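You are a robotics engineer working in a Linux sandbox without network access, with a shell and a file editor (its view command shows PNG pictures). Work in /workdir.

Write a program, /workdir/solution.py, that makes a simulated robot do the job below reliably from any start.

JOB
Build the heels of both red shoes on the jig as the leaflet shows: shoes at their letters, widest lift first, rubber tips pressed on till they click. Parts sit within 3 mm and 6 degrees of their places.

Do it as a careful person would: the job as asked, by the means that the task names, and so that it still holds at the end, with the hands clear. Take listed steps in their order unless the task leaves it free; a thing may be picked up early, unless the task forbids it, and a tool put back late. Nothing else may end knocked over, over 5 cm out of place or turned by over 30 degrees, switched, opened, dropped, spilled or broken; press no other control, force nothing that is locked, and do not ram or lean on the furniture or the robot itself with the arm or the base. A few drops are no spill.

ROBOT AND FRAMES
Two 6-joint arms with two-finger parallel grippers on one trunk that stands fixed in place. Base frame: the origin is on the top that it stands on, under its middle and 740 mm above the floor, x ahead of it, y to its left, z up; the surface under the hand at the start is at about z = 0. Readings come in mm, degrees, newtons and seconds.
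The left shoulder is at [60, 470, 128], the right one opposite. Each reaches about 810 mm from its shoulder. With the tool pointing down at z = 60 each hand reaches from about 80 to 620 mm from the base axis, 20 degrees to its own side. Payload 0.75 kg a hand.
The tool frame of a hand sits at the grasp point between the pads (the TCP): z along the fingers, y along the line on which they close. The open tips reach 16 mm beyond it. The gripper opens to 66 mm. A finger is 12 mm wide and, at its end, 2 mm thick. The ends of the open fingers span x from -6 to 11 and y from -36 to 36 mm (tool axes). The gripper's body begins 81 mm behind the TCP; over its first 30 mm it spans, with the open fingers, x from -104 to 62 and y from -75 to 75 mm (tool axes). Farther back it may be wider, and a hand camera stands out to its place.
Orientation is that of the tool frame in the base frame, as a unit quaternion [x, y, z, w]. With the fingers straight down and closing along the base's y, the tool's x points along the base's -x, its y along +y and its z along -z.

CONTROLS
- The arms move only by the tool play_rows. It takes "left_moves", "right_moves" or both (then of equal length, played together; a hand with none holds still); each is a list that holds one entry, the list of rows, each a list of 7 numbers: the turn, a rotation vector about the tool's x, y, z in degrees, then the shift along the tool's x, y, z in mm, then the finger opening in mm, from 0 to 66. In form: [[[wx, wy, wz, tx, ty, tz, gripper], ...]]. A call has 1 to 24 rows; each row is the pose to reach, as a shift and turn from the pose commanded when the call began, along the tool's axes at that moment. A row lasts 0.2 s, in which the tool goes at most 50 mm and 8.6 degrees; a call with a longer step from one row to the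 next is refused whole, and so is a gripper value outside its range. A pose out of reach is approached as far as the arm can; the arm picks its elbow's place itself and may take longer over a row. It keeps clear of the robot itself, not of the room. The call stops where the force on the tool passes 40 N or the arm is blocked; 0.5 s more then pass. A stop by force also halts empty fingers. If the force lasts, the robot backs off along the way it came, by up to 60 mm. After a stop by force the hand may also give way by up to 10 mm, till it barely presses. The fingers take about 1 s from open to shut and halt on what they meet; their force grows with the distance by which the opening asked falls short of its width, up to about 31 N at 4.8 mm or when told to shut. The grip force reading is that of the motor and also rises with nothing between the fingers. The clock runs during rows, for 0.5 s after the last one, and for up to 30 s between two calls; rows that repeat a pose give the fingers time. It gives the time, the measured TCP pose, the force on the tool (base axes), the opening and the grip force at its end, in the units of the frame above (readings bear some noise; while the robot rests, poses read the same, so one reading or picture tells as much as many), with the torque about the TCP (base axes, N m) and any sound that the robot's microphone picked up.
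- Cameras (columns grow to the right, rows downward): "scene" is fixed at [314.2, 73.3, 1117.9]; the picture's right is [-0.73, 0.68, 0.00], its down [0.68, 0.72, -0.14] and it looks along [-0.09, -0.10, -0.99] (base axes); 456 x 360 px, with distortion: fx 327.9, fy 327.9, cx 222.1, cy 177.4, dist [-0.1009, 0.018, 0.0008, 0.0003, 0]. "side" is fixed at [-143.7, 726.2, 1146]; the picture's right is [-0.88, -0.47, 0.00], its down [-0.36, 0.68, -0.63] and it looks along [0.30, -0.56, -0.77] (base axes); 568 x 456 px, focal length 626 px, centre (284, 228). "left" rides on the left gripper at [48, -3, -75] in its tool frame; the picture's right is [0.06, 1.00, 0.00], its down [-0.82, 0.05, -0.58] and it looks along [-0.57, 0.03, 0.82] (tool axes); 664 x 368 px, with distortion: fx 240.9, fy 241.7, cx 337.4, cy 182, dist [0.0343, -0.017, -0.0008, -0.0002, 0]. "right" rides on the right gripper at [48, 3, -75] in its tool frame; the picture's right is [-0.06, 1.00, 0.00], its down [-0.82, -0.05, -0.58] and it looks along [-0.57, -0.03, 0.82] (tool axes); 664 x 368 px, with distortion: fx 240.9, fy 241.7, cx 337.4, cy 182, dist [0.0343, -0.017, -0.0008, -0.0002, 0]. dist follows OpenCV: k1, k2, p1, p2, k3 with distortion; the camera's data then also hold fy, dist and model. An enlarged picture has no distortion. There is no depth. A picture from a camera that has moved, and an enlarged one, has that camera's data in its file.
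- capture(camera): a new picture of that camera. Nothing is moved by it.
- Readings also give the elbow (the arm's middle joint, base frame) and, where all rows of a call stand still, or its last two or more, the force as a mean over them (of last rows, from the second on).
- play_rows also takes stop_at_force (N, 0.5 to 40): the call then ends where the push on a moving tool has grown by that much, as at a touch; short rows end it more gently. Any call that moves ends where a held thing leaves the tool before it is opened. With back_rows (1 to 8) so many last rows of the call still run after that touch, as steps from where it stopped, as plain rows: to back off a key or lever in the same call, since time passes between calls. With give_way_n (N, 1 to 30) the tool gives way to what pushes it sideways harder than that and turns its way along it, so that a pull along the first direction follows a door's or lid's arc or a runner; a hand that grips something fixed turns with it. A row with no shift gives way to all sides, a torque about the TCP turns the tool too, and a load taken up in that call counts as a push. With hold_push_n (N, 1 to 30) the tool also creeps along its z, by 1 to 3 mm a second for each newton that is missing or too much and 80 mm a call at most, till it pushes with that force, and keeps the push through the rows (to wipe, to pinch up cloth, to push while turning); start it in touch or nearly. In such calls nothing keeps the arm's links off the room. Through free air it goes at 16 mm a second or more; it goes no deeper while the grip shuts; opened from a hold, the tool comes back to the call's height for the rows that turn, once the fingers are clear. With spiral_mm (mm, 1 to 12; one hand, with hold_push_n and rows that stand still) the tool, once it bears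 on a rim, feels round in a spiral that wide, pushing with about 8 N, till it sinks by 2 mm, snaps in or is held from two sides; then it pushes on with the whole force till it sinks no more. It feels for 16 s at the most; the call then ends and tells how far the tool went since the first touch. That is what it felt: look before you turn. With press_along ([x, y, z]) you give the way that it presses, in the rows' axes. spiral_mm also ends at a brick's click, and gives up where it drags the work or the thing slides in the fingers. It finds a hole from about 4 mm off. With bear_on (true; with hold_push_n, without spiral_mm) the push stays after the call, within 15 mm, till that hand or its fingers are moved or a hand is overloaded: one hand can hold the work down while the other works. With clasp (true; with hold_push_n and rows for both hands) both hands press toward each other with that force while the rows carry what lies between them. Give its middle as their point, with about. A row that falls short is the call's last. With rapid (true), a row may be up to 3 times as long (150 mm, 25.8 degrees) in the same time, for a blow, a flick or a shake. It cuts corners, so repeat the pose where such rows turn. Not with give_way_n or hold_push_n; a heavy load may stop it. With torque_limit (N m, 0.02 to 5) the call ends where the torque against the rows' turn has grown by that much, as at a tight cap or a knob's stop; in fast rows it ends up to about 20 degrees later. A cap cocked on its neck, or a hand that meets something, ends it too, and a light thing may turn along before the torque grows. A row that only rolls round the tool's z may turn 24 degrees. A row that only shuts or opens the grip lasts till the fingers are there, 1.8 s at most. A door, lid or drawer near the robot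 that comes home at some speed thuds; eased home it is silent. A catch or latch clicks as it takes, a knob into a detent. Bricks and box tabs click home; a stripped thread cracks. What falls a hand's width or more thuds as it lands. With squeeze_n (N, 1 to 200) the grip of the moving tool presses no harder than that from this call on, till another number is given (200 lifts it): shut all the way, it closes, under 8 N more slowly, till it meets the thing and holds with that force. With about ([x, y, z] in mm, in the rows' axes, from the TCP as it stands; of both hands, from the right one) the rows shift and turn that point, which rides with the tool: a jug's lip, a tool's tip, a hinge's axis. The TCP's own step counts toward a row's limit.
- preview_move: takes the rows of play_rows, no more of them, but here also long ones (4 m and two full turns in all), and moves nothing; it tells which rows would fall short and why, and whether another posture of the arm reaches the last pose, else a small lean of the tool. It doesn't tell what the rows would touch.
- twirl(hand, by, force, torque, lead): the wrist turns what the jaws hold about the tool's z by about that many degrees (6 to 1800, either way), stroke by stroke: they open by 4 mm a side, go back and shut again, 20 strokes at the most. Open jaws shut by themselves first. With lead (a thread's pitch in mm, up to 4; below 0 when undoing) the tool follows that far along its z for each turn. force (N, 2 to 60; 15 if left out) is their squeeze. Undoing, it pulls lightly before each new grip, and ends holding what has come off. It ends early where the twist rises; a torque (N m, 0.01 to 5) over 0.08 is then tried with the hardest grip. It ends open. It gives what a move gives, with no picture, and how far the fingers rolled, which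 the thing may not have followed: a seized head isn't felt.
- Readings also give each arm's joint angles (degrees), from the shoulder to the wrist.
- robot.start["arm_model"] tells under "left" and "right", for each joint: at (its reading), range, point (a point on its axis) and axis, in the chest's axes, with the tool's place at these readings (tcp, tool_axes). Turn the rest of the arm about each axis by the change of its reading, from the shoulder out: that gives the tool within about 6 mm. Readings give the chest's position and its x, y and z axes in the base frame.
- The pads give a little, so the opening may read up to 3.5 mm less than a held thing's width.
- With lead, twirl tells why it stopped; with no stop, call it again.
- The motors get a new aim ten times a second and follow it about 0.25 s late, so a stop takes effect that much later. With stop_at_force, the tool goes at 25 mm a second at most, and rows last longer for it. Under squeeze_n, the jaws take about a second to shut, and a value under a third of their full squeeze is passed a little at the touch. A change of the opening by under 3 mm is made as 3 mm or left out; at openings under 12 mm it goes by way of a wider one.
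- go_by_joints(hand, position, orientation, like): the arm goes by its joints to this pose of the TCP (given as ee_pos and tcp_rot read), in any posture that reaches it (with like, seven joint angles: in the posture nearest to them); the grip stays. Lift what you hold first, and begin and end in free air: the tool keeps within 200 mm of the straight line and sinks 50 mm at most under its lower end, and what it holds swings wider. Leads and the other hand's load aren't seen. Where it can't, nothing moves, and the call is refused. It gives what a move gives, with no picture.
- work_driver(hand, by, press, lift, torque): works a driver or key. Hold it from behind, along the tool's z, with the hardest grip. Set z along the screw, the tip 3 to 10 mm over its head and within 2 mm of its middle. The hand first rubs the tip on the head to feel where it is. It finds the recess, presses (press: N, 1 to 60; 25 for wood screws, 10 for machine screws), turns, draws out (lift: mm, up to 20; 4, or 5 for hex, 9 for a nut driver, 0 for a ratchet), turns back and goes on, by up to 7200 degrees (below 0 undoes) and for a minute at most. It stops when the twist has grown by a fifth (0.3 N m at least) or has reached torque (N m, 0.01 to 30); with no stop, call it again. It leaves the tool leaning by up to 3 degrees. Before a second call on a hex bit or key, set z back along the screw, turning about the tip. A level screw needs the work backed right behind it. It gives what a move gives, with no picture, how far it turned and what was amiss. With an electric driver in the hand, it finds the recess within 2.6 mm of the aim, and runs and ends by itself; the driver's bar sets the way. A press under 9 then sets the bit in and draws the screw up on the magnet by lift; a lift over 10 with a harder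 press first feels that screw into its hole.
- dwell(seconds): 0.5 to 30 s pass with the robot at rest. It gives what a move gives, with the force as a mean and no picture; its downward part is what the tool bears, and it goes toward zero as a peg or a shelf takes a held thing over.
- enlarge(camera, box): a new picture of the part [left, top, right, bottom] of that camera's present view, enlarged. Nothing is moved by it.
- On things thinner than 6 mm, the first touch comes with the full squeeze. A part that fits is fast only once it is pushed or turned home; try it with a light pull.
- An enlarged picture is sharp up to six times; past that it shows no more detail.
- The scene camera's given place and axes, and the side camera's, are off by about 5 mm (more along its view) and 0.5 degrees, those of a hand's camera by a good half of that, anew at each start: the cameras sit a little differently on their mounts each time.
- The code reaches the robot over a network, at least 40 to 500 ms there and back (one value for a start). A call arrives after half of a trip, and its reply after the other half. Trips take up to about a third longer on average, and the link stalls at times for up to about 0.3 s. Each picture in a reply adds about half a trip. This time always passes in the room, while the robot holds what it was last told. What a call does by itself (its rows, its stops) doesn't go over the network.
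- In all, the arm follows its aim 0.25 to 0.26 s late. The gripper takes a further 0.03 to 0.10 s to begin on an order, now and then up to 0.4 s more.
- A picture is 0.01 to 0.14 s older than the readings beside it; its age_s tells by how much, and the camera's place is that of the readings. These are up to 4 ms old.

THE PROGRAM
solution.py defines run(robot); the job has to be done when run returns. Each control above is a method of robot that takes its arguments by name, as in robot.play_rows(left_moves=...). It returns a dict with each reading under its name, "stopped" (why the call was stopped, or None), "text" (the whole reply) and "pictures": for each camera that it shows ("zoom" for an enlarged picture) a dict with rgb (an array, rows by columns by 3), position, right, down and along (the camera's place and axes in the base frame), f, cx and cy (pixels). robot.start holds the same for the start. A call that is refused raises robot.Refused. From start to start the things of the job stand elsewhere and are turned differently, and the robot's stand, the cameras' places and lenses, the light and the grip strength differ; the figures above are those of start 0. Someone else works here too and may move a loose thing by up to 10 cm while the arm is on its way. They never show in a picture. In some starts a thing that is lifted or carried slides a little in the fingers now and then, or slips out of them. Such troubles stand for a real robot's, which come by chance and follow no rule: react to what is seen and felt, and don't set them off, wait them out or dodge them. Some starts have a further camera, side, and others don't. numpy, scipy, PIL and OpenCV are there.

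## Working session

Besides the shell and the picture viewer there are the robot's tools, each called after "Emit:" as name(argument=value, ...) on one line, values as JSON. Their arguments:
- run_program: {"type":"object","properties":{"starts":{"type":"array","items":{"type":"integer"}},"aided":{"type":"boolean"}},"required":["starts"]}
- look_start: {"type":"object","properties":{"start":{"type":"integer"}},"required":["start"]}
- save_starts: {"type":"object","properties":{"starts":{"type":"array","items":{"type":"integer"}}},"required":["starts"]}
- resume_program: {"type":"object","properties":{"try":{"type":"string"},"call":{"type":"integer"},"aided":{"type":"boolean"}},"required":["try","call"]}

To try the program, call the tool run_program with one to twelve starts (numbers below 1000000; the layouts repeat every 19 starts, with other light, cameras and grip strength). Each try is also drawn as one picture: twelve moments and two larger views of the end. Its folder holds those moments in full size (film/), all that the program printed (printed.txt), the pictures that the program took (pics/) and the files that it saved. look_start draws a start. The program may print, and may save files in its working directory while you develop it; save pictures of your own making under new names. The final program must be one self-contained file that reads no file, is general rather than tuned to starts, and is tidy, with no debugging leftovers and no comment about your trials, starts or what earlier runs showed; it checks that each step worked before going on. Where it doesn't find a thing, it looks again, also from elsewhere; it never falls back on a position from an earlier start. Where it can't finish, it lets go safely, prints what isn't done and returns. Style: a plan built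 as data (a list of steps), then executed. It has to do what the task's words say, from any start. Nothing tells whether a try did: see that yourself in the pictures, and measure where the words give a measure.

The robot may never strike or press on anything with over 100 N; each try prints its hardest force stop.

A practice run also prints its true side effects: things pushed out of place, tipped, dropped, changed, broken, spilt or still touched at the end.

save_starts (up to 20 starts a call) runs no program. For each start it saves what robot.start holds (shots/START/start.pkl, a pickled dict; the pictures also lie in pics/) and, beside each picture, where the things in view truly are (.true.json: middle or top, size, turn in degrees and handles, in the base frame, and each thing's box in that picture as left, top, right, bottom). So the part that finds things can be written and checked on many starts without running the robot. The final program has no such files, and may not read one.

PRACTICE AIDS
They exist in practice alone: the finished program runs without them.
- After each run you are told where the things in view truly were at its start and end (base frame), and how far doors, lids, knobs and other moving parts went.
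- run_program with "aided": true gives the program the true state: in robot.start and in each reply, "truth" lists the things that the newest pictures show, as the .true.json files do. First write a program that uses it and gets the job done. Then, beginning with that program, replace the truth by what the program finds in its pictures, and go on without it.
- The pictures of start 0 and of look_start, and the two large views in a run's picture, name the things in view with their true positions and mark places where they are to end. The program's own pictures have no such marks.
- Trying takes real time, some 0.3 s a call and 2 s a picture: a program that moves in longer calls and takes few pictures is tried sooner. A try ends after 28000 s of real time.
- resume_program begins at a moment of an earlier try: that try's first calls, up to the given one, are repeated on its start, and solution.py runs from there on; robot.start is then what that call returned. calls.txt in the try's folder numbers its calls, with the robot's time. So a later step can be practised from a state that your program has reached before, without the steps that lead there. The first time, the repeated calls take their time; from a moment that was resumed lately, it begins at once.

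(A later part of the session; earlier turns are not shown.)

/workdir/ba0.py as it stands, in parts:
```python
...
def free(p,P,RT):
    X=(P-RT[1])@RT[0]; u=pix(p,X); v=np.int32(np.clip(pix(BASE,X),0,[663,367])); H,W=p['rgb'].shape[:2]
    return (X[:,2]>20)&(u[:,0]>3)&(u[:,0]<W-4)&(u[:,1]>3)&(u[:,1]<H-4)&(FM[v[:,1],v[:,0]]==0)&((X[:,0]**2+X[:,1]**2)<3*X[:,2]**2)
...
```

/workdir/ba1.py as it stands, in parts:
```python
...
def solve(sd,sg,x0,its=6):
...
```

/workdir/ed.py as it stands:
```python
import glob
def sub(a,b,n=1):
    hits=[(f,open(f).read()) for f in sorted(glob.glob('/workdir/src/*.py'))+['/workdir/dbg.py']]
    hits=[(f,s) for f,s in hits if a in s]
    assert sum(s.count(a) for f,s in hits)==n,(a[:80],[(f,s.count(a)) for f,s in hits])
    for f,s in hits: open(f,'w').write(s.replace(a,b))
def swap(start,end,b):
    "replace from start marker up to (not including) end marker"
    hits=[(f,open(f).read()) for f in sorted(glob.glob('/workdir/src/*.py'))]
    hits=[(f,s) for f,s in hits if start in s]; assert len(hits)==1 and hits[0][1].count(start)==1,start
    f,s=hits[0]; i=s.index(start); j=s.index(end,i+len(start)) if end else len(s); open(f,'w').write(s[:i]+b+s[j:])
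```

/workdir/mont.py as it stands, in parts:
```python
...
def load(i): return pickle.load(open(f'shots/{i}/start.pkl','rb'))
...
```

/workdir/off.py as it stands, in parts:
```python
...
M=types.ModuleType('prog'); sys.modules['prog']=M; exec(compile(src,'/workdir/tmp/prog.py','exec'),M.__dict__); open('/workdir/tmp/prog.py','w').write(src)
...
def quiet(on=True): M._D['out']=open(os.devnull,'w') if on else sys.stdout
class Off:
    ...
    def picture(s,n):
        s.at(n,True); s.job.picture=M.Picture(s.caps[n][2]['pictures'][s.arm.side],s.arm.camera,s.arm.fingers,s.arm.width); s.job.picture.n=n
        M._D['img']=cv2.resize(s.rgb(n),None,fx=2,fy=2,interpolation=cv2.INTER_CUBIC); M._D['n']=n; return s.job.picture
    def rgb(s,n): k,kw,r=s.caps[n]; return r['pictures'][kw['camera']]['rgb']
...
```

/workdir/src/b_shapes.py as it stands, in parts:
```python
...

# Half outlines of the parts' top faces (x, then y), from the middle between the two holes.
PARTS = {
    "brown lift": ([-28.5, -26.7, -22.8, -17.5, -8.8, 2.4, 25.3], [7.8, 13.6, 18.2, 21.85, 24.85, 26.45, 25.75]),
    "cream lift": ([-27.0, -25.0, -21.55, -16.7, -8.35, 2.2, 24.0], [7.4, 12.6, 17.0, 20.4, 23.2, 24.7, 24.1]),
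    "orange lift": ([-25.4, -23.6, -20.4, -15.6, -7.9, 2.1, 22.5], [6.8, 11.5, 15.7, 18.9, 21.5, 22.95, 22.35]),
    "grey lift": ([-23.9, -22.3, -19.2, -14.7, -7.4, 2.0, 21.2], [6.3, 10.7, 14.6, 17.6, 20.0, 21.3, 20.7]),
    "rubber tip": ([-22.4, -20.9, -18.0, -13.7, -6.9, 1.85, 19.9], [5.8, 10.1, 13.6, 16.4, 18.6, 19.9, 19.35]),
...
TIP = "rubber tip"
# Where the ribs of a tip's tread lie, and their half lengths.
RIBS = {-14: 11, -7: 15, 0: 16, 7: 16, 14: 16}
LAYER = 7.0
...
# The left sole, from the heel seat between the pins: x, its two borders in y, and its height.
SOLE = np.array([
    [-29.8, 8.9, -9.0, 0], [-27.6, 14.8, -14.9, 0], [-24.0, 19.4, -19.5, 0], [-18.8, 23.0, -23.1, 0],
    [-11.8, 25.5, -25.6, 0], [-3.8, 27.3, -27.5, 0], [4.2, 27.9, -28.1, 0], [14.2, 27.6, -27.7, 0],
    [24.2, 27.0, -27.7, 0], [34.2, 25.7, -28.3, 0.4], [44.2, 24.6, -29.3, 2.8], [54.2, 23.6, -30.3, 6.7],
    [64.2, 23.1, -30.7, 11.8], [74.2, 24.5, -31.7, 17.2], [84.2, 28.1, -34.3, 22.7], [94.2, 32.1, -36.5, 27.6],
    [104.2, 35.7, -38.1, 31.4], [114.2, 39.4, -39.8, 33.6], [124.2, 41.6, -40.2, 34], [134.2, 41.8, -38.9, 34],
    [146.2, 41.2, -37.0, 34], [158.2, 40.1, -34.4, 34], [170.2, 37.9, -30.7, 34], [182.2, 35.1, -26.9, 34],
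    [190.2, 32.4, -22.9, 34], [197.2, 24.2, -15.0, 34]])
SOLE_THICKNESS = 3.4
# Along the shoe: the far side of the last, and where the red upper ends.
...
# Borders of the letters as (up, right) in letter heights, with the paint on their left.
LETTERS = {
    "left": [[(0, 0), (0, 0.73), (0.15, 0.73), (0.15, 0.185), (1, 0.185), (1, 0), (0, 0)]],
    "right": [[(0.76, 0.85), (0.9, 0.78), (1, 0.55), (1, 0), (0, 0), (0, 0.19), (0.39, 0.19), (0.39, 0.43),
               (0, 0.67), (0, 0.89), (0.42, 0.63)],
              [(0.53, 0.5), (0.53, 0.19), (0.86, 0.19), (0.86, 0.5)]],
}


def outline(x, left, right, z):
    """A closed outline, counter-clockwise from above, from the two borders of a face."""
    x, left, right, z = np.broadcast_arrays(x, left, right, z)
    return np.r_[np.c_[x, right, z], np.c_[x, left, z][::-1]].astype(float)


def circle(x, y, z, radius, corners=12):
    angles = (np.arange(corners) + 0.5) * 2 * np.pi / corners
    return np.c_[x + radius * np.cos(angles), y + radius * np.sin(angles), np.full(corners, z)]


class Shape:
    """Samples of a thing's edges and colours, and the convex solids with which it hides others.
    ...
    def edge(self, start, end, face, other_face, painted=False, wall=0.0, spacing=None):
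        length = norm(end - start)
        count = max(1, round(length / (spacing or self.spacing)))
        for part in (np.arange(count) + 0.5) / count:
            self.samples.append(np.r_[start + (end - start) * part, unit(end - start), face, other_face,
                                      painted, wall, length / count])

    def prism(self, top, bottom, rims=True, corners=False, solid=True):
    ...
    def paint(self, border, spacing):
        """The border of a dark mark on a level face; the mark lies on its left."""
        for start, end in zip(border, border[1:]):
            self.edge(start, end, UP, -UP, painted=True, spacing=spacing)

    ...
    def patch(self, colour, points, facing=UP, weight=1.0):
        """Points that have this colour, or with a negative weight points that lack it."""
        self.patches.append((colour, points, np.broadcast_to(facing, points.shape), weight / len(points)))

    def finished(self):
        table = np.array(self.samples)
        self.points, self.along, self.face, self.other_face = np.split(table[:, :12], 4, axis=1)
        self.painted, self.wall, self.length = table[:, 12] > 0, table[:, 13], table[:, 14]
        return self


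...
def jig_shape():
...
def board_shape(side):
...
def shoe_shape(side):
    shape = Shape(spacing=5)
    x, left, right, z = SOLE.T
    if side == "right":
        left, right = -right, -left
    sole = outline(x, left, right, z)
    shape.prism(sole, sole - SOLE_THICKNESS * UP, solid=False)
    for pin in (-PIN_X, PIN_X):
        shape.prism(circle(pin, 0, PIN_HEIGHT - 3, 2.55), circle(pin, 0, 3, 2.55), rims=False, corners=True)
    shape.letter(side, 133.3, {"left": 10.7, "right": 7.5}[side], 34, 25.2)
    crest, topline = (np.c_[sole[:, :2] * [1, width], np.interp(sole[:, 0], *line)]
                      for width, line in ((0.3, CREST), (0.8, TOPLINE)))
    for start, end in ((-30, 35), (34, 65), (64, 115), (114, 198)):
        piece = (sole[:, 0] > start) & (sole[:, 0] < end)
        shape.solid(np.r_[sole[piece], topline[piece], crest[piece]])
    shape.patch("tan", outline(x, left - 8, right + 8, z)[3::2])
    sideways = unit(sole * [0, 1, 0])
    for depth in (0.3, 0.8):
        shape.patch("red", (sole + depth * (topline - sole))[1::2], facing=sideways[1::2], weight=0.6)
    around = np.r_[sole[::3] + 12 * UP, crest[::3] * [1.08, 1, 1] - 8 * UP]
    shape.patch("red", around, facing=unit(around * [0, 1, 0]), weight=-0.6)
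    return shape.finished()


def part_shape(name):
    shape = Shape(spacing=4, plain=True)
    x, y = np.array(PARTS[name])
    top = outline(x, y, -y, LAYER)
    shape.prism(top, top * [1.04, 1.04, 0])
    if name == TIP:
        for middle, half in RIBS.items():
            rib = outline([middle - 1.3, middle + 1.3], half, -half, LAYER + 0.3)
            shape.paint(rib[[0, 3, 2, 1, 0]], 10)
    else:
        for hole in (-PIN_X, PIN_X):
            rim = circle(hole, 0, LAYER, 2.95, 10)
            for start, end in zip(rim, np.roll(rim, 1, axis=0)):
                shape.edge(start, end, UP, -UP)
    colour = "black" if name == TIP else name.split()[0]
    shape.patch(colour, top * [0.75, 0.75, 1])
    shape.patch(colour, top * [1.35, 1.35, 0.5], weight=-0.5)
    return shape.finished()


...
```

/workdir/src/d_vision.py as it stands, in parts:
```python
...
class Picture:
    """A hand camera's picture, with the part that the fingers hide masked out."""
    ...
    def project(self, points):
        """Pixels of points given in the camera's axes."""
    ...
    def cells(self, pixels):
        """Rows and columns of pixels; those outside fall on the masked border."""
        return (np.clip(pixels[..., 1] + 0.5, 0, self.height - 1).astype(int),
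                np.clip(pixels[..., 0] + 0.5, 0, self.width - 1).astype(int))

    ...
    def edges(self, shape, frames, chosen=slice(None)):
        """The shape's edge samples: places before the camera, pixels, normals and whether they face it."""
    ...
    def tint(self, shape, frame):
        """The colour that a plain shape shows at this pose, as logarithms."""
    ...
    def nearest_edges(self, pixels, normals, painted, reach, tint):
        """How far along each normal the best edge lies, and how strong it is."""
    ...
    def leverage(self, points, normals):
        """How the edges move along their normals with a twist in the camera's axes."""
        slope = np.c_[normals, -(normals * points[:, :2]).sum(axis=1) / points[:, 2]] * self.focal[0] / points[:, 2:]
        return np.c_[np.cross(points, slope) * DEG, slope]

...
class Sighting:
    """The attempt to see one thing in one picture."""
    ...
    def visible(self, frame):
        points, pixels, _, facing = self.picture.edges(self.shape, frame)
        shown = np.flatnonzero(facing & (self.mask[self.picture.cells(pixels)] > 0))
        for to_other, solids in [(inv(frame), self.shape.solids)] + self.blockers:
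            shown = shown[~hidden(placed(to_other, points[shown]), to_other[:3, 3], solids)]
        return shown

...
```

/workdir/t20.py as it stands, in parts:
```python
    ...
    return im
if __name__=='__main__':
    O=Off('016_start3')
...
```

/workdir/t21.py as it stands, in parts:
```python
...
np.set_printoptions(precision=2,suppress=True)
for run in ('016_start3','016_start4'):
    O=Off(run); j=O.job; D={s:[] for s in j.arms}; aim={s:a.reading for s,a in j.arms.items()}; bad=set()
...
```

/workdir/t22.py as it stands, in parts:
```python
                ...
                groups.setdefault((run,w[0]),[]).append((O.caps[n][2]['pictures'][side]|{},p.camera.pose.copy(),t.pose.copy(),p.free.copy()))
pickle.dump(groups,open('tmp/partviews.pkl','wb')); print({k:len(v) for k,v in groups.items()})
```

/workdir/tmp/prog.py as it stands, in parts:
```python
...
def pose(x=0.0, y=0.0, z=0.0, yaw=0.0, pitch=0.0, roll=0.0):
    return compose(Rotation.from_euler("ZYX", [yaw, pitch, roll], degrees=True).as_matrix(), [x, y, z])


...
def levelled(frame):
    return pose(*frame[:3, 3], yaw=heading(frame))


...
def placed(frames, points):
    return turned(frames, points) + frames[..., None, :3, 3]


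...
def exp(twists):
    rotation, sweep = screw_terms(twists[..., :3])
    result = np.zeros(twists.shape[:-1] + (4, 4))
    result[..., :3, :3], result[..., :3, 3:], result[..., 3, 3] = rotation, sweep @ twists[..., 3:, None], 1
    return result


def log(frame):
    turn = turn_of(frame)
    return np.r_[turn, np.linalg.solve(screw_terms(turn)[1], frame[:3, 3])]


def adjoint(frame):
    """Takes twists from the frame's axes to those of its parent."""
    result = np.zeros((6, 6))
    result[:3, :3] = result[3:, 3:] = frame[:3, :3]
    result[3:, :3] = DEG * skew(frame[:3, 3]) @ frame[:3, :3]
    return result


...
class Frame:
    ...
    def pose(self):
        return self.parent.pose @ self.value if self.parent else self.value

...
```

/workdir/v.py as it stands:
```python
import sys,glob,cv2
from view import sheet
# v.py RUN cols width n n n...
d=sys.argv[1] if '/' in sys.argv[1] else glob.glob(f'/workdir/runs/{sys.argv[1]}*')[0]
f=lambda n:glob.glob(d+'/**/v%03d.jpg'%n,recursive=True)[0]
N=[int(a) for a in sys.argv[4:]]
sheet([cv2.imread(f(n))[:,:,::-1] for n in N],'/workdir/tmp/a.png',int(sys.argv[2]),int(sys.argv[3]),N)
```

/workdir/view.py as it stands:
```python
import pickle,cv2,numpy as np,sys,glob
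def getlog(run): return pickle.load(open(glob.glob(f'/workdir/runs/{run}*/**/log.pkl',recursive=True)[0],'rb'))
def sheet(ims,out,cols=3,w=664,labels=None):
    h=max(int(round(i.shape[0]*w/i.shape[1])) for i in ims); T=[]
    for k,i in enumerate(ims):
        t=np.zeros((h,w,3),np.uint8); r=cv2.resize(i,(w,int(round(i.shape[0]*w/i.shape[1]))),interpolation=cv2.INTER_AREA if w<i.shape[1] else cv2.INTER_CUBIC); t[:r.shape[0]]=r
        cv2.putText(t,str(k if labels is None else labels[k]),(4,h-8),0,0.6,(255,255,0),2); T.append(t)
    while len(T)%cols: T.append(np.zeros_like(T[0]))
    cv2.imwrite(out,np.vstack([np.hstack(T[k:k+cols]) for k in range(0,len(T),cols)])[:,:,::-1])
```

```bash
cd /workdir && cat > t23.py <<'E'
from off import *
import pickle
from types import SimpleNamespace as NS
quiet()
np.set_printoptions(precision=2,suppress=True,linewidth=200)
G=pickle.load(open('tmp/partviews.pkl','rb'))
def build(name,p):
    s=M.Shape(spacing=2.5,plain=True); top=M.outline(p[:7],p[7:14],-p[7:14],7.0)
    s.prism(top,top*[p[14],p[15],0]+[p[16],0,0],solid=False)
    if name==M.TIP:
        for m,h in M.RIBS.items():
            rib=M.outline([m-p[17],m+p[17]],h+p[18],-h-p[18],7.3); s.paint(rib[[0,3,2,1,0]],6)
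    else:
        for hole in (-10,10):
            rim=M.circle(hole,0,7.0,p[17],10)
            for a,b in zip(rim,np.roll(rim,1,axis=0)): s.edge(a,b,M.UP,-M.UP)
    s.patch('x',top*[.75,.75,1])
    return s.finished()
def pic(data,cam,free):
    f=NS(pose=np.eye(4)); P=M.Picture(data,NS(pose=M.pose(z=-100)),f,66); P.free=free; return P
for name in M.PARTS:
    gs=[[(pic(d,c,f),c,t) for d,c,t,f in v[:3]] for k,v in G.items() if k[1].endswith(name)]
    p=np.r_[M.PARTS[name][0],M.PARTS[name][1],1.04,1.04,0,1.3 if name==M.TIP else 2.95,0]; p0=p.copy(); NP=len(p)
    poses=[M.levelled(g[-1][2]) for g in gs]; corr=[[np.zeros(6) for _ in g] for g in gs]
    N=NP+len(gs)*4+sum(map(len,gs))*6
    for it in range(7):
        S=build(name,p); dS=[]
        for i in range(NP):
            q=p.copy(); q[i]+=1e-6; dS.append((build(name,q).points-S.points)/1e-6)
        dS=np.array(dS); H=np.zeros((N,N)); g_=np.zeros(N); col=NP+len(gs)*4; R=[]; tot=0
        for gi,g in enumerate(gs):
            for vi,(P,c,_) in enumerate(g):
                F=M.exp(corr[gi][vi])@M.inv(c)@poses[gi]
                pts,px,nn,face=P.edges(S,F); k=np.flatnonzero(face&(P.free[P.cells(px)]>0))
                off,con=P.nearest_edges(px[k],nn[k],S.painted[k],3 if it<2 else 1.5,P.tint(S,F))
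                L=P.leverage(pts[k],nn[k]); J=np.zeros((len(k),N))
                J[:,:NP]=np.einsum('ik,pik->ip',L[:,3:]@F[:3,:3],dS[:,k]); J[:,NP+gi*4:NP+gi*4+4]=(L@M.adjoint(F))[:,2:]; J[:,col:col+6]=L
                w=(con>P.faint)/0.3**2/(1+(off/(1.5 if it<3 else .5))**2)
                H+=J.T@(J*w[:,None]); g_+=J.T@(w*off); pr=1/np.array([.1,.1,.1,.2,.2,.2])**2
                H[col:col+6,col:col+6]+=np.diag(pr); g_[col:col+6]-=pr*corr[gi][vi]; col+=6; R+=list(off[con>P.faint]); tot+=len(k)
        pr=1/np.r_[np.full(14,.4),.03,.03,.3,.5,.5]**2; H[:NP,:NP]+=np.diag(pr); g_[:NP]-=pr*(p-p0)
        d=np.linalg.solve(H+1e-6*np.eye(N),g_); p=p+d[:NP]; col=NP+len(gs)*4
        for gi,g in enumerate(gs):
            poses[gi]=poses[gi]@M.exp(np.r_[0,0,d[NP+gi*4:NP+gi*4+4]])
            for vi in range(len(g)): corr[gi][vi]=corr[gi][vi]+d[col:col+6]; col+=6
    print(name,p,'\n   sd',np.sqrt(np.diag(np.linalg.inv(H+1e-6*np.eye(N))))[:NP],'mad %.2f found %.2f'%(np.median(np.abs(R)),len(R)/tot),[round(t[2,3],1) for t in poses], np.mean([c for g in corr for c in g],0))
E
python t23.py
```

```text
brown lift [-28.81 -26.32 -23.2  -17.72  -8.97   2.48  25.33   8.23  14.31  18.07  21.84  24.81  26.48  25.74   1.03   1.02  -0.04   2.88   0.  ] 
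   sd [0.03 0.07 0.13 0.14 0.17 0.16 0.04 0.06 0.11 0.12 0.07 0.05 0.03 0.04 0.01 0.   0.26 0.01 0.5 ] mad 0.12 found 0.94 [np.float64(14.3), np.float64(15.1), np.float64(15.2), np.float64(16.2)] [ 0. -0. -0. -0.  0. -0.]
cream lift [-27.22 -24.82 -22.07 -16.23  -8.42   2.52  23.96   7.71  13.35  16.67  20.56  23.2   24.77  24.08   1.03   1.04   0.1    2.88   0.  ] 
   sd [0.03 0.07 0.11 0.16 0.18 0.17 0.03 0.06 0.1  0.1  0.08 0.05 0.03 0.03 0.01 0.   0.24 0.01 0.5 ] mad 0.11 found 0.96 [np.float64(15.6), np.float64(15.9), np.float64(14.9), np.float64(15.9)] [ 0.    0.01  0.01  0.    0.   -0.  ]
orange lift [-25.54 -23.36 -20.57 -15.09  -7.87   2.43  22.49   7.16  12.31  15.62  19.11  21.5   22.94  22.27   1.04   1.03   0.21   2.88   0.  ] 
   sd [0.03 0.08 0.12 0.18 0.19 0.18 0.03 0.08 0.13 0.11 0.08 0.05 0.03 0.03 0.01 0.   0.25 0.01 0.5 ] mad 0.12 found 0.91 [np.float64(16.3), np.float64(14.8), np.float64(16.1), np.float64(16.7)] [ 0.    0.01  0.    0.    0.   -0.  ]
grey lift [-23.94 -21.75 -19.3  -14.95  -7.25   1.9   21.06   6.56  11.58  14.46  17.34  19.92  21.15  20.62   1.03   1.04  -0.01   2.88   0.  ] 
   sd [0.03 0.08 0.13 0.19 0.2  0.19 0.03 0.07 0.12 0.12 0.09 0.05 0.03 0.03 0.01 0.   0.26 0.01 0.5 ] mad 0.15 found 0.94 [np.float64(16.4), np.float64(15.3), np.float64(16.0), np.float64(13.0)] [0.01 0.02 0.01 0.   0.   0.  ]
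rubber tip [-23.06 -21.07 -18.72 -14.06  -7.05   1.86  19.99   6.39  10.95  13.59  16.61  18.83  20.06  19.49   0.95   1.04   0.34   1.22  -0.04] 
   sd [0.02 0.13 0.27 0.15 0.2  0.19 0.02 0.11 0.26 0.18 0.07 0.05 0.02 0.03 0.01 0.   0.25 0.01 0.02] mad 0.16 found 0.97 [np.float64(17.6), np.float64(15.3), np.float64(16.7), np.float64(14.8)] [ 0.  0.  0. -0.  0. -0.]
```

```bash
cd /workdir && python - <<'E'
from ed import *
swap("# Half outlines of the parts' top faces","# Where the ribs",'''# The parts from the bottom up: colour, how far the top face reaches to the back and to the side of
# the middle between its two holes, and by how much the bottom face is larger.
PARTS = {"brown lift": ("brown", 28.8, 26.5, 1.03), "cream lift": ("cream", 27.2, 24.75, 1.03),
         "orange lift": ("orange", 25.55, 22.95, 1.035), "grey lift": ("grey", 23.95, 21.15, 1.035),
         "rubber tip": ("black", 22.7, 20.05, 1.0)}
TIP = "rubber tip"
HALF_HEEL = np.array([[-1, -0.912, -0.807, -0.605, -0.308, 0.088, 0.88], [0.311, 0.54, 0.68, 0.828, 0.938, 1, 0.972]])
''')
sub('''    x, y = np.array(PARTS[name])
    top = outline(x, y, -y, LAYER)
    shape.prism(top, top * [1.04, 1.04, 0])''','''    colour, length, width, flare = PARTS[name]
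    x, y = HALF_HEEL * [[length], [width]]
    top = outline(x, y, -y, LAYER)
    shape.prism(top, top * [flare, flare, 0])''')
sub('''    colour = "black" if name == TIP else name.split()[0]
''','')
sub('middle - 1.3, middle + 1.3','middle - 1.22, middle + 1.22')
sub('LAYER, 2.95, 10','LAYER, 2.88, 10')
E
grep -E 'STEP|PIC' runs/016_start3/trace.txt | head -40 | cut -c1-100; python v.py 016_start3 2 830 4 14 22 36
```

```text
STEP clear the right hand call 1
STEP clear the left hand call 2
STEP find the things on the left call 3
PIC 0 left call 5 tool [235.6  53.7 225.4] ypr[-0.  -5.1 -0.2] cpu 0
PIC 1 left call 7 tool [245.3 280.1 234.9] ypr[ 0.1 -0.  -0.5] cpu 1
PIC 2 left call 9 tool [264.8 243.6 224.9] ypr[ 0.5 -0.1 -0.5] cpu 3
PIC 3 left call 11 tool [267.4 355.7 188.9] ypr[ 0.7  0.3 -0.7] cpu 3
STEP find the things on the right call 13
PIC 4 right call 15 tool [236.7 -52.7 223.9] ypr[ 0.2 -5.1 -0.7] cpu 10
PIC 5 right call 17 tool [ 245.4 -278.2  234. ] ypr[ 0.  -0.4  0.1] cpu 10
PIC 6 right call 19 tool [ 266.7 -183.2  225.9] ypr[-0.2 -0.1 -0.5] cpu 11
PIC 7 right call 21 tool [ 270.5 -293.1  190.1] ypr[-0.2 -0.1 -0.2] cpu 12
STEP set the right shoe on the jig call 23
PIC 8 right call 25 tool [ 306.3 -147.5  165.3] ypr[  0.2 -12.   -1.3] cpu 20
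PIC 9 right call 27 tool [ 314.9 -149.2  127.9] ypr[  0.5 -12.3  -0.2] cpu 20
PIC 10 right call 29 tool [ 321.2 -147.9   97.4] ypr[  0.9 -12.2  -0.5] cpu 20
PIC 11 right call 32 tool [ 320.  -151.6  167. ] ypr[  0.3 -11.6  -0.6] cpu 21
PIC 12 right call 34 tool [310.  -17.7 154.4] ypr[  0.7 -10.9  -1.2] cpu 21
PIC 13 right call 36 tool [311.2 -17.9 145.4] ypr[ -0.1 -12.   -0. ] cpu 21
PIC 14 right call 38 tool [309.9 -16.7 144.4] ypr[  0.  -12.2  -0.2] cpu 22
PIC 15 right call 41 tool [313.2 -19.1 130.2] ypr[ -0.1 -12.4  -0.3] cpu 22
STEP set the right shoe on the jig call 42
PIC 16 right call 43 tool [314.  -21.8 142.3] ypr[  0.1 -12.   -1.6] cpu 23
PIC 17 right call 45 tool [309.8 -17.  158.7] ypr[  0.3 -14.8  -1. ] cpu 23
PIC 18 right call 47 tool [309.  -16.9 146. ] ypr[  0.3 -14.9  -0.7] cpu 23
PIC 19 right call 49 tool [310.5 -18.6 129.3] ypr[  0.3 -14.8  -1.2] cpu 23
PIC 20 right call 54 tool [252.1 -40.3 190.2] ypr[-0.5 -0.4 -1. ] cpu 23
STEP set the left shoe on the jig call 55
PIC 21 left call 57 tool [301.5 207.  166.7] ypr[  0.8 -12.9   0. ] cpu 24
PIC 22 left call 59 tool [310.2 212.2 133.6] ypr[  0.6 -12.    0.4] cpu 25
PIC 23 left call 61 tool [316.3 211.3 102.2] ypr[  0.3 -11.7   0.2] cpu 25
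PIC 24 left call 64 tool [316.9 211.7 168.2] ypr[  0.8 -11.3  -0.1] cpu 26
PIC 25 left call 66 tool [306.3  80.5 155.6] ypr[ -0.8 -11.4   0.3] cpu 26
PIC 26 left call 68 tool [308.6  80.2 143.9] ypr[  0.4 -12.   -0.4] cpu 26
PIC 27 left call 70 tool [309.2  80.7 130.8] ypr[  0.4 -11.9  -0.3] cpu 26
PIC 28 left call 78 tool [252.8 104.6 192.5] ypr[ 0.8 -0.3  0.6] cpu 27
STEP put the brown lift on the right shoe call 79
PIC 29 right call 81 tool [ 443.8 -333.7   84.7] ypr[-1.2 -0.5  0.8] cpu 27
PIC 30 right call 83 tool [ 441.5 -337.8   45.6] ypr[ 0.1 -0.2  0.2] cpu 28
PIC 31 right call 85 tool [ 441.1 -338.3   27.6] ypr[ 0.4  0.4 -0.1] cpu 28
```

View /workdir/tmp/a.png

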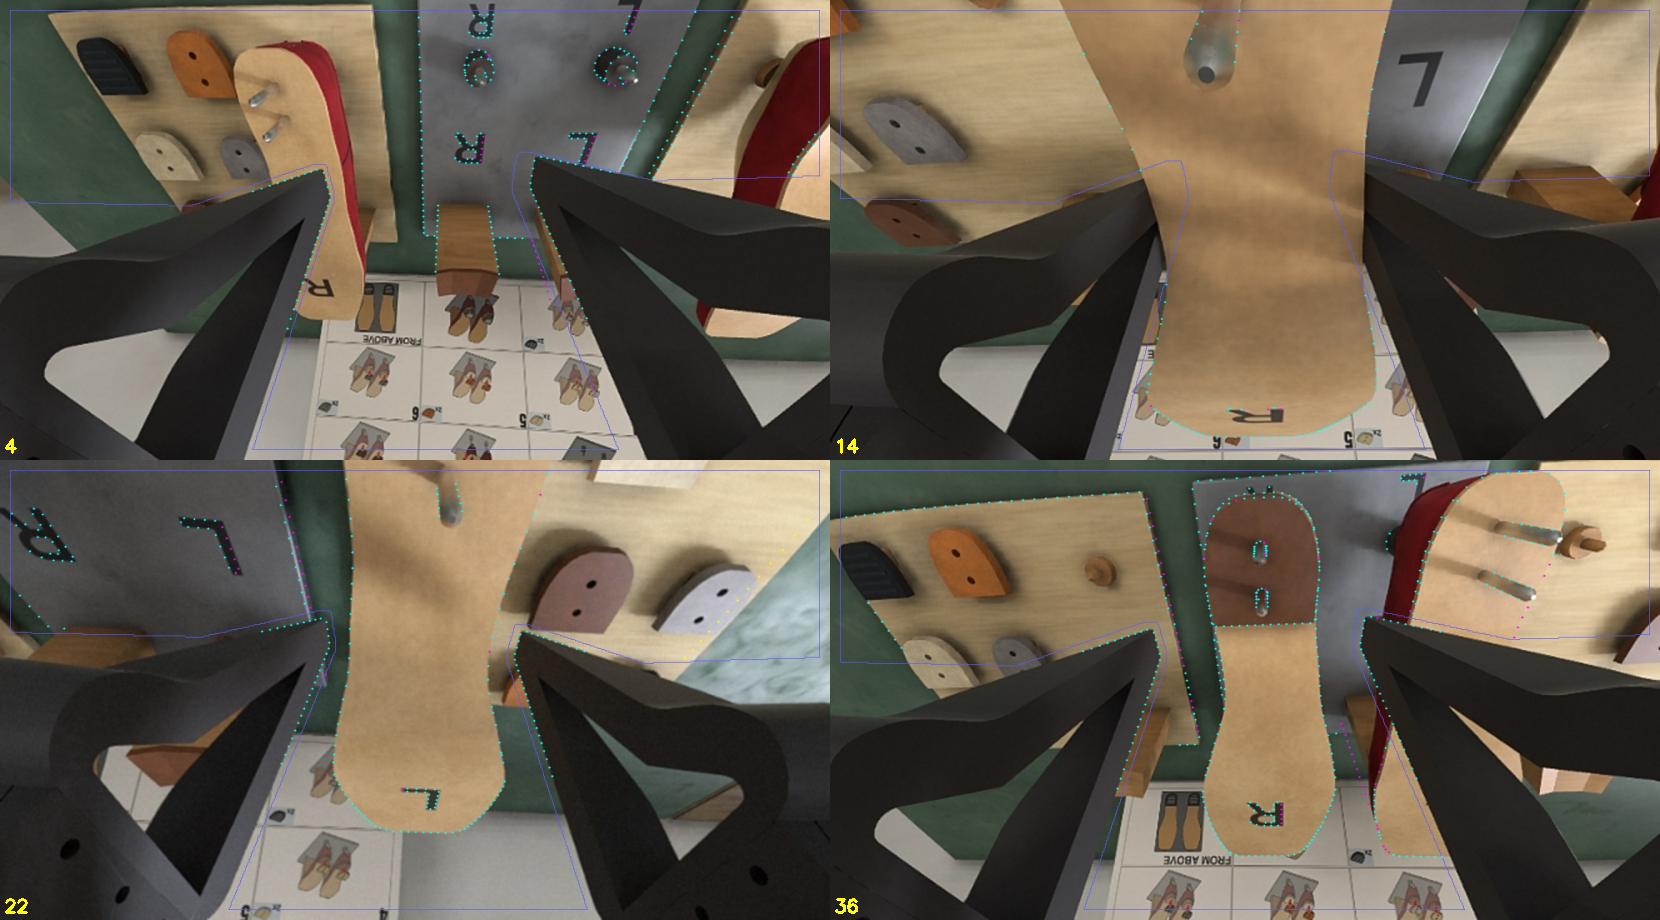

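```bash
cd /workdir && cat > t24.py <<'E'
# generic shape refinement
from off import *
import pickle
from types import SimpleNamespace as NS
quiet()
np.set_printoptions(precision=2,suppress=True,linewidth=200)
def collect(runs,names,every=1):
    out=[]
    for run in runs:
        O=Off(run); k=0
        for name,n,F,shown,off,con in O.R['res']:
            if name in names and len(shown)>55:
                k+=1
                if k%every: continue
                p=O.picture(n); s=M.Sighting(p,O.T[name],O.job.things)
                out.append(NS(name=name,run=run,n=n,P=p,F=F,F0=F,blockers=s.blockers))
    return out
def refine(views,build,p0,sd,iters=5,prior=(1,1,1,2,2,2)):
    p=p0.copy(); NP=len(p); names=sorted({v.name for v in views})
    for it in range(iters):
        S={n:build(n,p) for n in names}; dS={}
        for n in names:
            dS[n]=np.array([(build(n,p+1e-6*e).points-S[n].points)/1e-6 for e in np.eye(NP)])
        H=np.diag(1/sd**2); g=-(p-p0)/sd**2; back=[]; R=[]; stat={n:np.zeros((len(S[n].points),2)) for n in names}
        for v in views:
            s=S[v.name]; P=v.P; k=M.Sighting.visible(NS(picture=P,shape=s,mask=P.free,blockers=v.blockers),v.F)
            pts,px,nn,_=P.edges(s,v.F,k); off,con=P.nearest_edges(px,nn,s.painted[k],3 if it<2 else 2,None)
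            L=P.leverage(pts,nn); J=np.einsum('ik,pik->ip',L[:,3:]@v.F[:3,:3],dS[v.name][:,k])
            w=(con>P.faint)/0.4**2/(1+(off/(1.5 if it<2 else .6))**2)*np.minimum(s.length[k]*241/pts[:,2]/8,1)
            A=M.adjoint(v.F0@M.pose(*s.points.mean(0))); pr=np.linalg.inv(A@np.diag(np.square(prior))@A.T)
            Hpp=np.linalg.inv(L.T@(L*w[:,None])+pr); Hsp=J.T@(L*w[:,None]); gp=L.T@(w*off)-pr@M.log(v.F@M.inv(v.F0))
            H+=J.T@(J*w[:,None])-Hsp@Hpp@Hsp.T; g+=J.T@(w*off)-Hsp@Hpp@gp; back.append((Hpp,Hsp,gp))
            ok=(abs(off)<.7+60/pts[:,2])&(con>P.faint); R.append((ok.mean(),np.median(abs(off)))); stat[v.name][k]+=np.c_[ok,np.ones(len(k))]
        d=np.linalg.solve(H,g); p+=d
        for v,(Hpp,Hsp,gp) in zip(views,back): v.F=M.exp(Hpp@(gp-Hsp.T@d))@v.F
        print(it,len(views),'support %.3f mad %.3f'%tuple(np.mean(R,0)))
    return p,np.sqrt(np.diag(np.linalg.inv(H))),S,stat
if __name__=='__main__':
    views=collect(['016_start3','016_start4','013_start2','013_start5'],('left shoe','right shoe'),2)
    SOLE0=M.SOLE.copy(); L0={k:[np.array(b,float) for b in v] for k,v in M.LETTERS.items()}; n=len(SOLE0)
    realsolid=M.Shape.solid; solids={s:M.shoe_shape(s).solids for s in M.SIDES}; M.Shape.solid=lambda s,p:None
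    letter=M.Shape.letter
    def build(name,p):
        side=name.split()[0]
        M.SOLE=SOLE0.copy(); M.SOLE[:,1:3]+=p[:2*n].reshape(n,2); M.SOLE[9:18,3]+=p[2*n:2*n+9]; M.SOLE[18:,3]+=p[2*n+9]; q=p[2*n+10:]
        M.SOLE[0,0]+=q[0]; M.SOLE[-1,0]+=q[1]; M.SOLE_THICKNESS=3.4+q[2]; top=M.SOLE[-1,3]
        l=q[3:9]; r=q[9:]
        x0,x1,x2,y0,y1,y2=np.array([133.3,137.1,158.5,10.7,6.0,-7.7])+l
        def let(s,side,*a):
            if side=='left': B=[[(x0,y0),(x0,y2),(x1,y2),(x1,y1),(x2,y1),(x2,y0),(x0,y0)]]
            else:
                pts=np.concatenate(L0['right'])*[25.2,-25.2]+[133.3,7.5]+r.reshape(-1,2); B=[pts[:11],pts[11:]]
            for b in B: s.paint(np.c_[b,np.full(len(b),top)],5)
        M.Shape.letter=let; s=M.shoe_shape(side); s.solids=solids[side]; return s
    sd=np.r_[np.full(2*n,.4),np.full(10,.4),.5,1,.5,np.full(6,1.5),np.full(30,1.)]
    p,e,S,stat=refine(views,build,np.zeros(len(sd)),sd)
    build('left shoe',p); print(M.SOLE.round(1).tolist(),M.SOLE_THICKNESS); q=p[2*n+10:]
    print('d',p[:2*n].reshape(n,2).T,p[2*n:2*n+13]); print('L',np.array([133.3,137.1,158.5,10.7,6.0,-7.7])+q[3:9])
    print('R',(np.concatenate(L0['right'])*[25.2,-25.2]+[133.3,7.5]+q[9:].reshape(-1,2)).round(1).tolist())
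    for nm in stat:
        st=stat[nm]; bad=np.flatnonzero((st[:,1]>8)&(st[:,0]<.55*st[:,1])); print(nm,[(S[nm].points[b].round().astype(int).tolist(),int(st[b,0]),int(st[b,1])) for b in bad])
E
time python t24.py
```

```text
0 115 support 0.897 mad 0.255
1 115 support 0.942 mad 0.157
2 115 support 0.948 mad 0.154
3 115 support 0.945 mad 0.139
4 115 support 0.945 mad 0.138
[[-29.8, 8.7, -8.8, 0.0], [-27.6, 14.3, -14.6, 0.0], [-24.0, 19.2, -19.7, 0.0], [-18.8, 22.8, -23.1, 0.0], [-11.8, 25.3, -25.6, 0.0], [-3.8, 27.3, -27.5, 0.0], [4.2, 27.7, -28.1, 0.0], [14.2, 27.5, -27.7, 0.0], [24.2, 26.8, -27.7, 0.0], [34.2, 25.6, -28.2, 0.5], [44.2, 24.6, -29.3, 2.7], [54.2, 23.7, -30.4, 6.6], [64.2, 23.0, -30.7, 12.1], [74.2, 24.4, -31.7, 17.0], [84.2, 28.0, -34.2, 22.7], [94.2, 32.0, -36.5, 27.9], [104.2, 35.7, -38.0, 31.5], [114.2, 39.3, -39.7, 33.7], [124.2, 41.3, -40.0, 34.2], [134.2, 41.5, -38.7, 34.2], [146.2, 41.1, -36.7, 34.2], [158.2, 39.9, -34.2, 34.2], [170.2, 37.6, -30.4, 34.2], [182.2, 34.6, -26.1, 34.2], [190.2, 32.2, -22.9, 34.2], [196.8, 24.4, -15.2, 34.2]] 3.497902666624163
d [[-0.22 -0.54 -0.21 -0.23 -0.25 -0.05 -0.15 -0.12 -0.19 -0.08 -0.05  0.06 -0.1  -0.07 -0.06 -0.06 -0.05 -0.08 -0.25 -0.28 -0.12 -0.17 -0.26 -0.52 -0.22  0.18]
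 [ 0.2   0.3  -0.25 -0.01 -0.05 -0.04  0.01 -0.01  0.05  0.07 -0.04 -0.11  0.05  0.02  0.14  0.05  0.11  0.15  0.21  0.15  0.26  0.21  0.26  0.79  0.05 -0.22]] [ 0.07 -0.12 -0.06  0.34 -0.18  0.02  0.29  0.11  0.13  0.18 -0.01 -0.44  0.1 ]
L [133.65 137.45 159.21  11.25   6.06  -8.14]
R [[152.2, -13.2], [156.1, -11.7], [158.9, -6.6], [158.5, 8.5], [134.1, 8.5], [134.1, 3.5], [143.5, 3.5], [143.3, -3.1], [133.4, -9.2], [133.7, -15.1], [143.3, -7.7], [147.3, -5.1], [147.4, 3.5], [154.8, 3.5], [154.7, -5.1]]
left shoe [([7, 28, 0], 4, 11), ([11, -2, 11], 4, 9)]
right shoe []
real	0m26.894s
user	0m27.433s
sys	0m4.344s
```

```bash
cd /workdir && python - <<'E'
from ed import *
swap('SOLE = np.array([','SOLE_THICKNESS =','''SOLE = np.array([
    [-29.8, 8.75, -8.75, 0], [-27.6, 14.5, -14.5, 0], [-24.0, 19.4, -19.5, 0], [-18.8, 22.9, -23.0, 0],
    [-11.8, 25.4, -25.5, 0], [-3.8, 27.3, -27.5, 0], [4.2, 27.8, -28.0, 0], [14.2, 27.5, -27.7, 0],
    [24.2, 26.8, -27.7, 0], [34.2, 25.6, -28.2, 0.5], [44.2, 24.6, -29.3, 2.7], [54.2, 23.7, -30.4, 6.6],
    [64.2, 23.0, -30.7, 12.0], [74.2, 24.4, -31.7, 17.1], [84.2, 28.0, -34.2, 22.7], [94.2, 32.0, -36.5, 27.8],
    [104.2, 35.7, -38.0, 31.5], [114.2, 39.3, -39.7, 33.7], [124.2, 41.3, -40.0, 34.2], [134.2, 41.5, -38.7, 34.2],
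    [146.2, 41.1, -36.7, 34.2], [158.2, 39.9, -34.2, 34.2], [170.2, 37.6, -30.4, 34.2], [182.2, 34.6, -26.1, 34.2],
    [190.2, 32.2, -22.9, 34.2], [196.8, 24.4, -15.2, 34.2]])
''')
sub('SOLE_THICKNESS = 3.4','SOLE_THICKNESS = 3.5')
swap('LETTERS = {','def outline(','''LETTERS = {
    "left": [[(0, 0), (0, 0.76), (0.15, 0.76), (0.15, 0.2), (1, 0.2), (1, 0), (0, 0)]],
    "right": [[(0.73, 0.85), (0.88, 0.79), (1, 0.59), (1, 0), (0, 0), (0, 0.2), (0.385, 0.2), (0.385, 0.455),
               (0, 0.69), (0, 0.925), (0.38, 0.635)],
              [(0.535, 0.53), (0.535, 0.2), (0.83, 0.2), (0.83, 0.53)]],
}


''')
sub('shape.letter(side, 133.3, {"left": 10.7, "right": 7.5}[side], 34, 25.2)','shape.letter(side, 133.65, {"left": 11.25, "right": 8.5}[side], 34.2, 25.5)')
E
cat > t25.py <<'E'
from t24 import *
runs=['016_start3','016_start4','013_start2','013_start5','013_start17','015_start1']
views=collect(runs,('jig',),1)
solids=M.jig_shape().solids; bs={s:M.board_shape(s).solids for s in M.SIDES}; M.Shape.solid=lambda s,p:None
names='hx hy top botflare rbase hbase rpin restx0 restx1 restyin restyout Lx Ly Lh lx ly lh Rx Ry Rh rx ry rh'.split()
p0=np.array([120,100,9,0,10.9,31.7,3.8,68.5,101.8,26,82.4,-15.3,62.6,31.6,-114.2,58.9,20.6,-15.3,-40.1,31.6,-113.6,-43.9,20.6])
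def build(name,p):
    v=NS(**dict(zip(names,p))); s=M.Shape(spacing=9.1); rim=M.outline([-v.hx,v.hx],v.hy,-v.hy,v.top); s.prism(rim,M.outline([-v.hx-v.botflare,v.hx+v.botflare],v.hy+v.botflare,-v.hy-v.botflare,0))
    for sign in (-1,1):
        x,y=-74,sign*52
        s.prism(M.circle(x,y,v.hbase,v.rbase),M.circle(x,y,v.top,v.rbase),corners=True); s.prism(M.circle(x,y,51,v.rpin),M.circle(x,y,32,v.rpin),rims=False,corners=True)
        ys=sorted([sign*v.restyin,sign*v.restyout]); rest=M.outline([v.restx0,v.restx1],ys[1],ys[0],116); s.prism(rest,rest-107*M.UP,rims=False,corners=True)
    s.letter('left',v.Lx,v.Ly,v.top,v.Lh); s.letter('left',v.lx,v.ly,v.top,v.lh); s.letter('right',v.Rx,v.Ry,v.top,v.Rh); s.letter('right',v.rx,v.ry,v.top,v.rh)
    s.solids=solids; return s.finished()
p,e,S,stat=refine(views,build,p0,np.full(len(p0),1.),6,prior=(.15,.15,.15,.7,.7,.5))
print({k:(round(a,2),round(b,2)) for k,a,b in zip(names,p.tolist(),e.tolist())})
for nm in stat:
    st=stat[nm]; bad=np.flatnonzero((st[:,1]>8)&(st[:,0]<.5*st[:,1])); print(nm,[(S[nm].points[b].round().astype(int).tolist(),int(st[b,0]),int(st[b,1])) for b in bad])
del views
views=collect(runs,('left board','right board'),3)
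def build(name,p):
    s=M.Shape(spacing=9.1); s.prism(M.outline([-p[0],p[0]],p[1],-p[1],p[2]),M.outline([-p[0]-p[3],p[0]+p[3]],p[1]+p[3],-p[1]-p[3],0)); s.solids=bs[name.split()[0]]; return s.finished()
p,e,S,stat=refine(views,build,np.array([125,135,8,0.]),np.ones(4),6,prior=(.15,.15,.15,.7,.7,.5)); print(p,e)
E
time python t25.py
```

```text
0 105 support 0.775 mad 0.356
1 105 support 0.853 mad 0.253
2 105 support 0.854 mad 0.243
3 105 support 0.852 mad 0.227
4 105 support 0.852 mad 0.221
5 105 support 0.857 mad 0.217
{'hx': (119.92, 0.02), 'hy': (99.74, 0.03), 'top': (9.59, 0.07), 'botflare': (-1.02, 0.04), 'rbase': (10.96, 0.01), 'hbase': (31.5, 0.08), 'rpin': (3.97, 0.02), 'restx0': (68.61, 0.08), 'restx1': (99.73, 0.14), 'restyin': (26.33, 0.05), 'restyout': (82.51, 0.06), 'Lx': (-15.48, 0.04), 'Ly': (63.82, 0.04), 'Lh': (32.39, 0.08), 'lx': (-114.36, 0.03), 'ly': (59.91, 0.04), 'lh': (21.02, 0.08), 'Rx': (-15.16, 0.05), 'Ry': (-38.81, 0.03), 'Rh': (31.68, 0.05), 'rx': (-114.09, 0.04), 'ry': (-43.51, 0.03), 'rh': (20.44, 0.04)}
jig [([-114, -99, 0], 2, 13), ([-105, -99, 0], 3, 17), ([-96, -99, 0], 1, 18), ([-87, -99, 0], 1, 18), ([-78, -99, 0], 3, 19), ([-69, -99, 0], 1, 20), ([-59, -99, 0], 4, 21), ([-50, -99, 0], 1, 22), ([-41, -99, 0], 3, 22), ([-32, -99, 0], 4, 23), ([-23, -99, 0], 4, 23), ([-14, -99, 0], 3, 22), ([-5, -99, 0], 4, 22), ([5, -99, 0], 3, 20), ([14, -99, 0], 1, 16), ([23, -99, 0], 2, 15), ([32, -99, 0], 1, 12), ([41, -99, 0], 2, 10), ([50, -99, 0], 2, 10), ([59, -99, 0], 2, 10), ([69, -99, 0], 3, 9), ([96, -99, 0], 2, 9), ([105, -99, 0], 2, 9), ([-23, 99, 0], 5, 11), ([-32, 99, 0], 5, 11), ([-41, 99, 0], 3, 9), ([100, -82, 112], 5, 14), ([100, -82, 103], 4, 14), ([100, -82, 94], 2, 14), ([100, -82, 85], 1, 14), ([100, -82, 76], 1, 15), ([100, -82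, 67], 3, 15), ([100, -82, 58], 0, 16), ([100, -82, 49], 2, 16), ([100, -82, 40], 0, 16), ([100, -82, 31], 2, 16), ([100, -82, 22], 5, 16), ([100, -82, 13], 6, 16), ([100, -26, 112], 6, 22), ([100, -26, 103], 0, 22), ([100, -26, 94], 0, 22), ([100, -26, 85], 1, 22), ([100, -26, 76], 3, 22), ([100, -26, 67], 2, 22), ([100, -26, 58], 1, 22), ([100, -26, 49], 1, 21), ([100, -26, 40], 1, 21), ([100, -26, 31], 4, 20), ([100, -26, 22], 1, 19), ([100, -26, 13], 1, 20), ([100, 26, 112], 2, 26), ([100, 26, 103], 6, 26), ([100, 26, 94], 7, 24), ([100, 26, 85], 7, 26), ([100, 26, 76], 2, 24), ([100, 26, 67], 4, 24), ([100, 26, 58], 5, 24), ([100, 26, 49], 1, 25), ([100, 26, 40], 1, 26), ([100, 26, 31], 8, 26), ([100, 26, 22], 2, 26), ([100, 26, 13], 2, 26)]
0 36 support 0.799 mad 0.170
1 36 support 0.710 mad 0.415
2 36 support 0.898 mad 0.157
3 36 support 0.905 mad 0.137
4 36 support 0.942 mad 0.106
5 36 support 0.784 mad 0.240
[125.26 135.39   7.65  -0.48] [0.07 0.08 0.14 0.07]
real	0m17.328s
user	0m14.762s
sys	0m2.952s
```

```bash
cd /workdir && python - <<'E'
from off import *
from view import sheet
quiet(); ims=[];L=[]
for run,ns in (('016_start3',(0,4,2,6)),('016_start4',(0,4)),('013_start2',(0,4)),('013_start17',(0,))):
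    O=Off(run)
    for n in ns:
        p=O.picture(n); F=M.inv(p.camera.pose)@O.job.jig.pose
        im=cv2.resize(np.uint8(255*(O.rgb(n)/255.)**.7),None,fx=4,fy=4,interpolation=cv2.INTER_CUBIC); U=[]
        for s in (-1,1):
            for x in (68.6,101.8):
                for y in (26.3,82.5):
                    u=(p.project(M.placed(F,np.array([[x,s*y,z] for z in range(9,117,6)],float)))+.5)*4; U.append(u)
                    for a in u: cv2.circle(im,tuple(np.int32(a)),2,(0,255,255) if x<70 else (255,0,255),-1)
        U=np.concatenate(U); c=np.int32(np.median(U,0)); x0=np.clip(c[0]-400,0,im.shape[1]-800); y0=np.clip(c[1]-250,0,im.shape[0]-560)
        ims.append(im[y0:y0+560,x0:x0+800]); L.append(n)
sheet(ims,'tmp/a.png',3,560,L)
E
```

```text
(no output)
```

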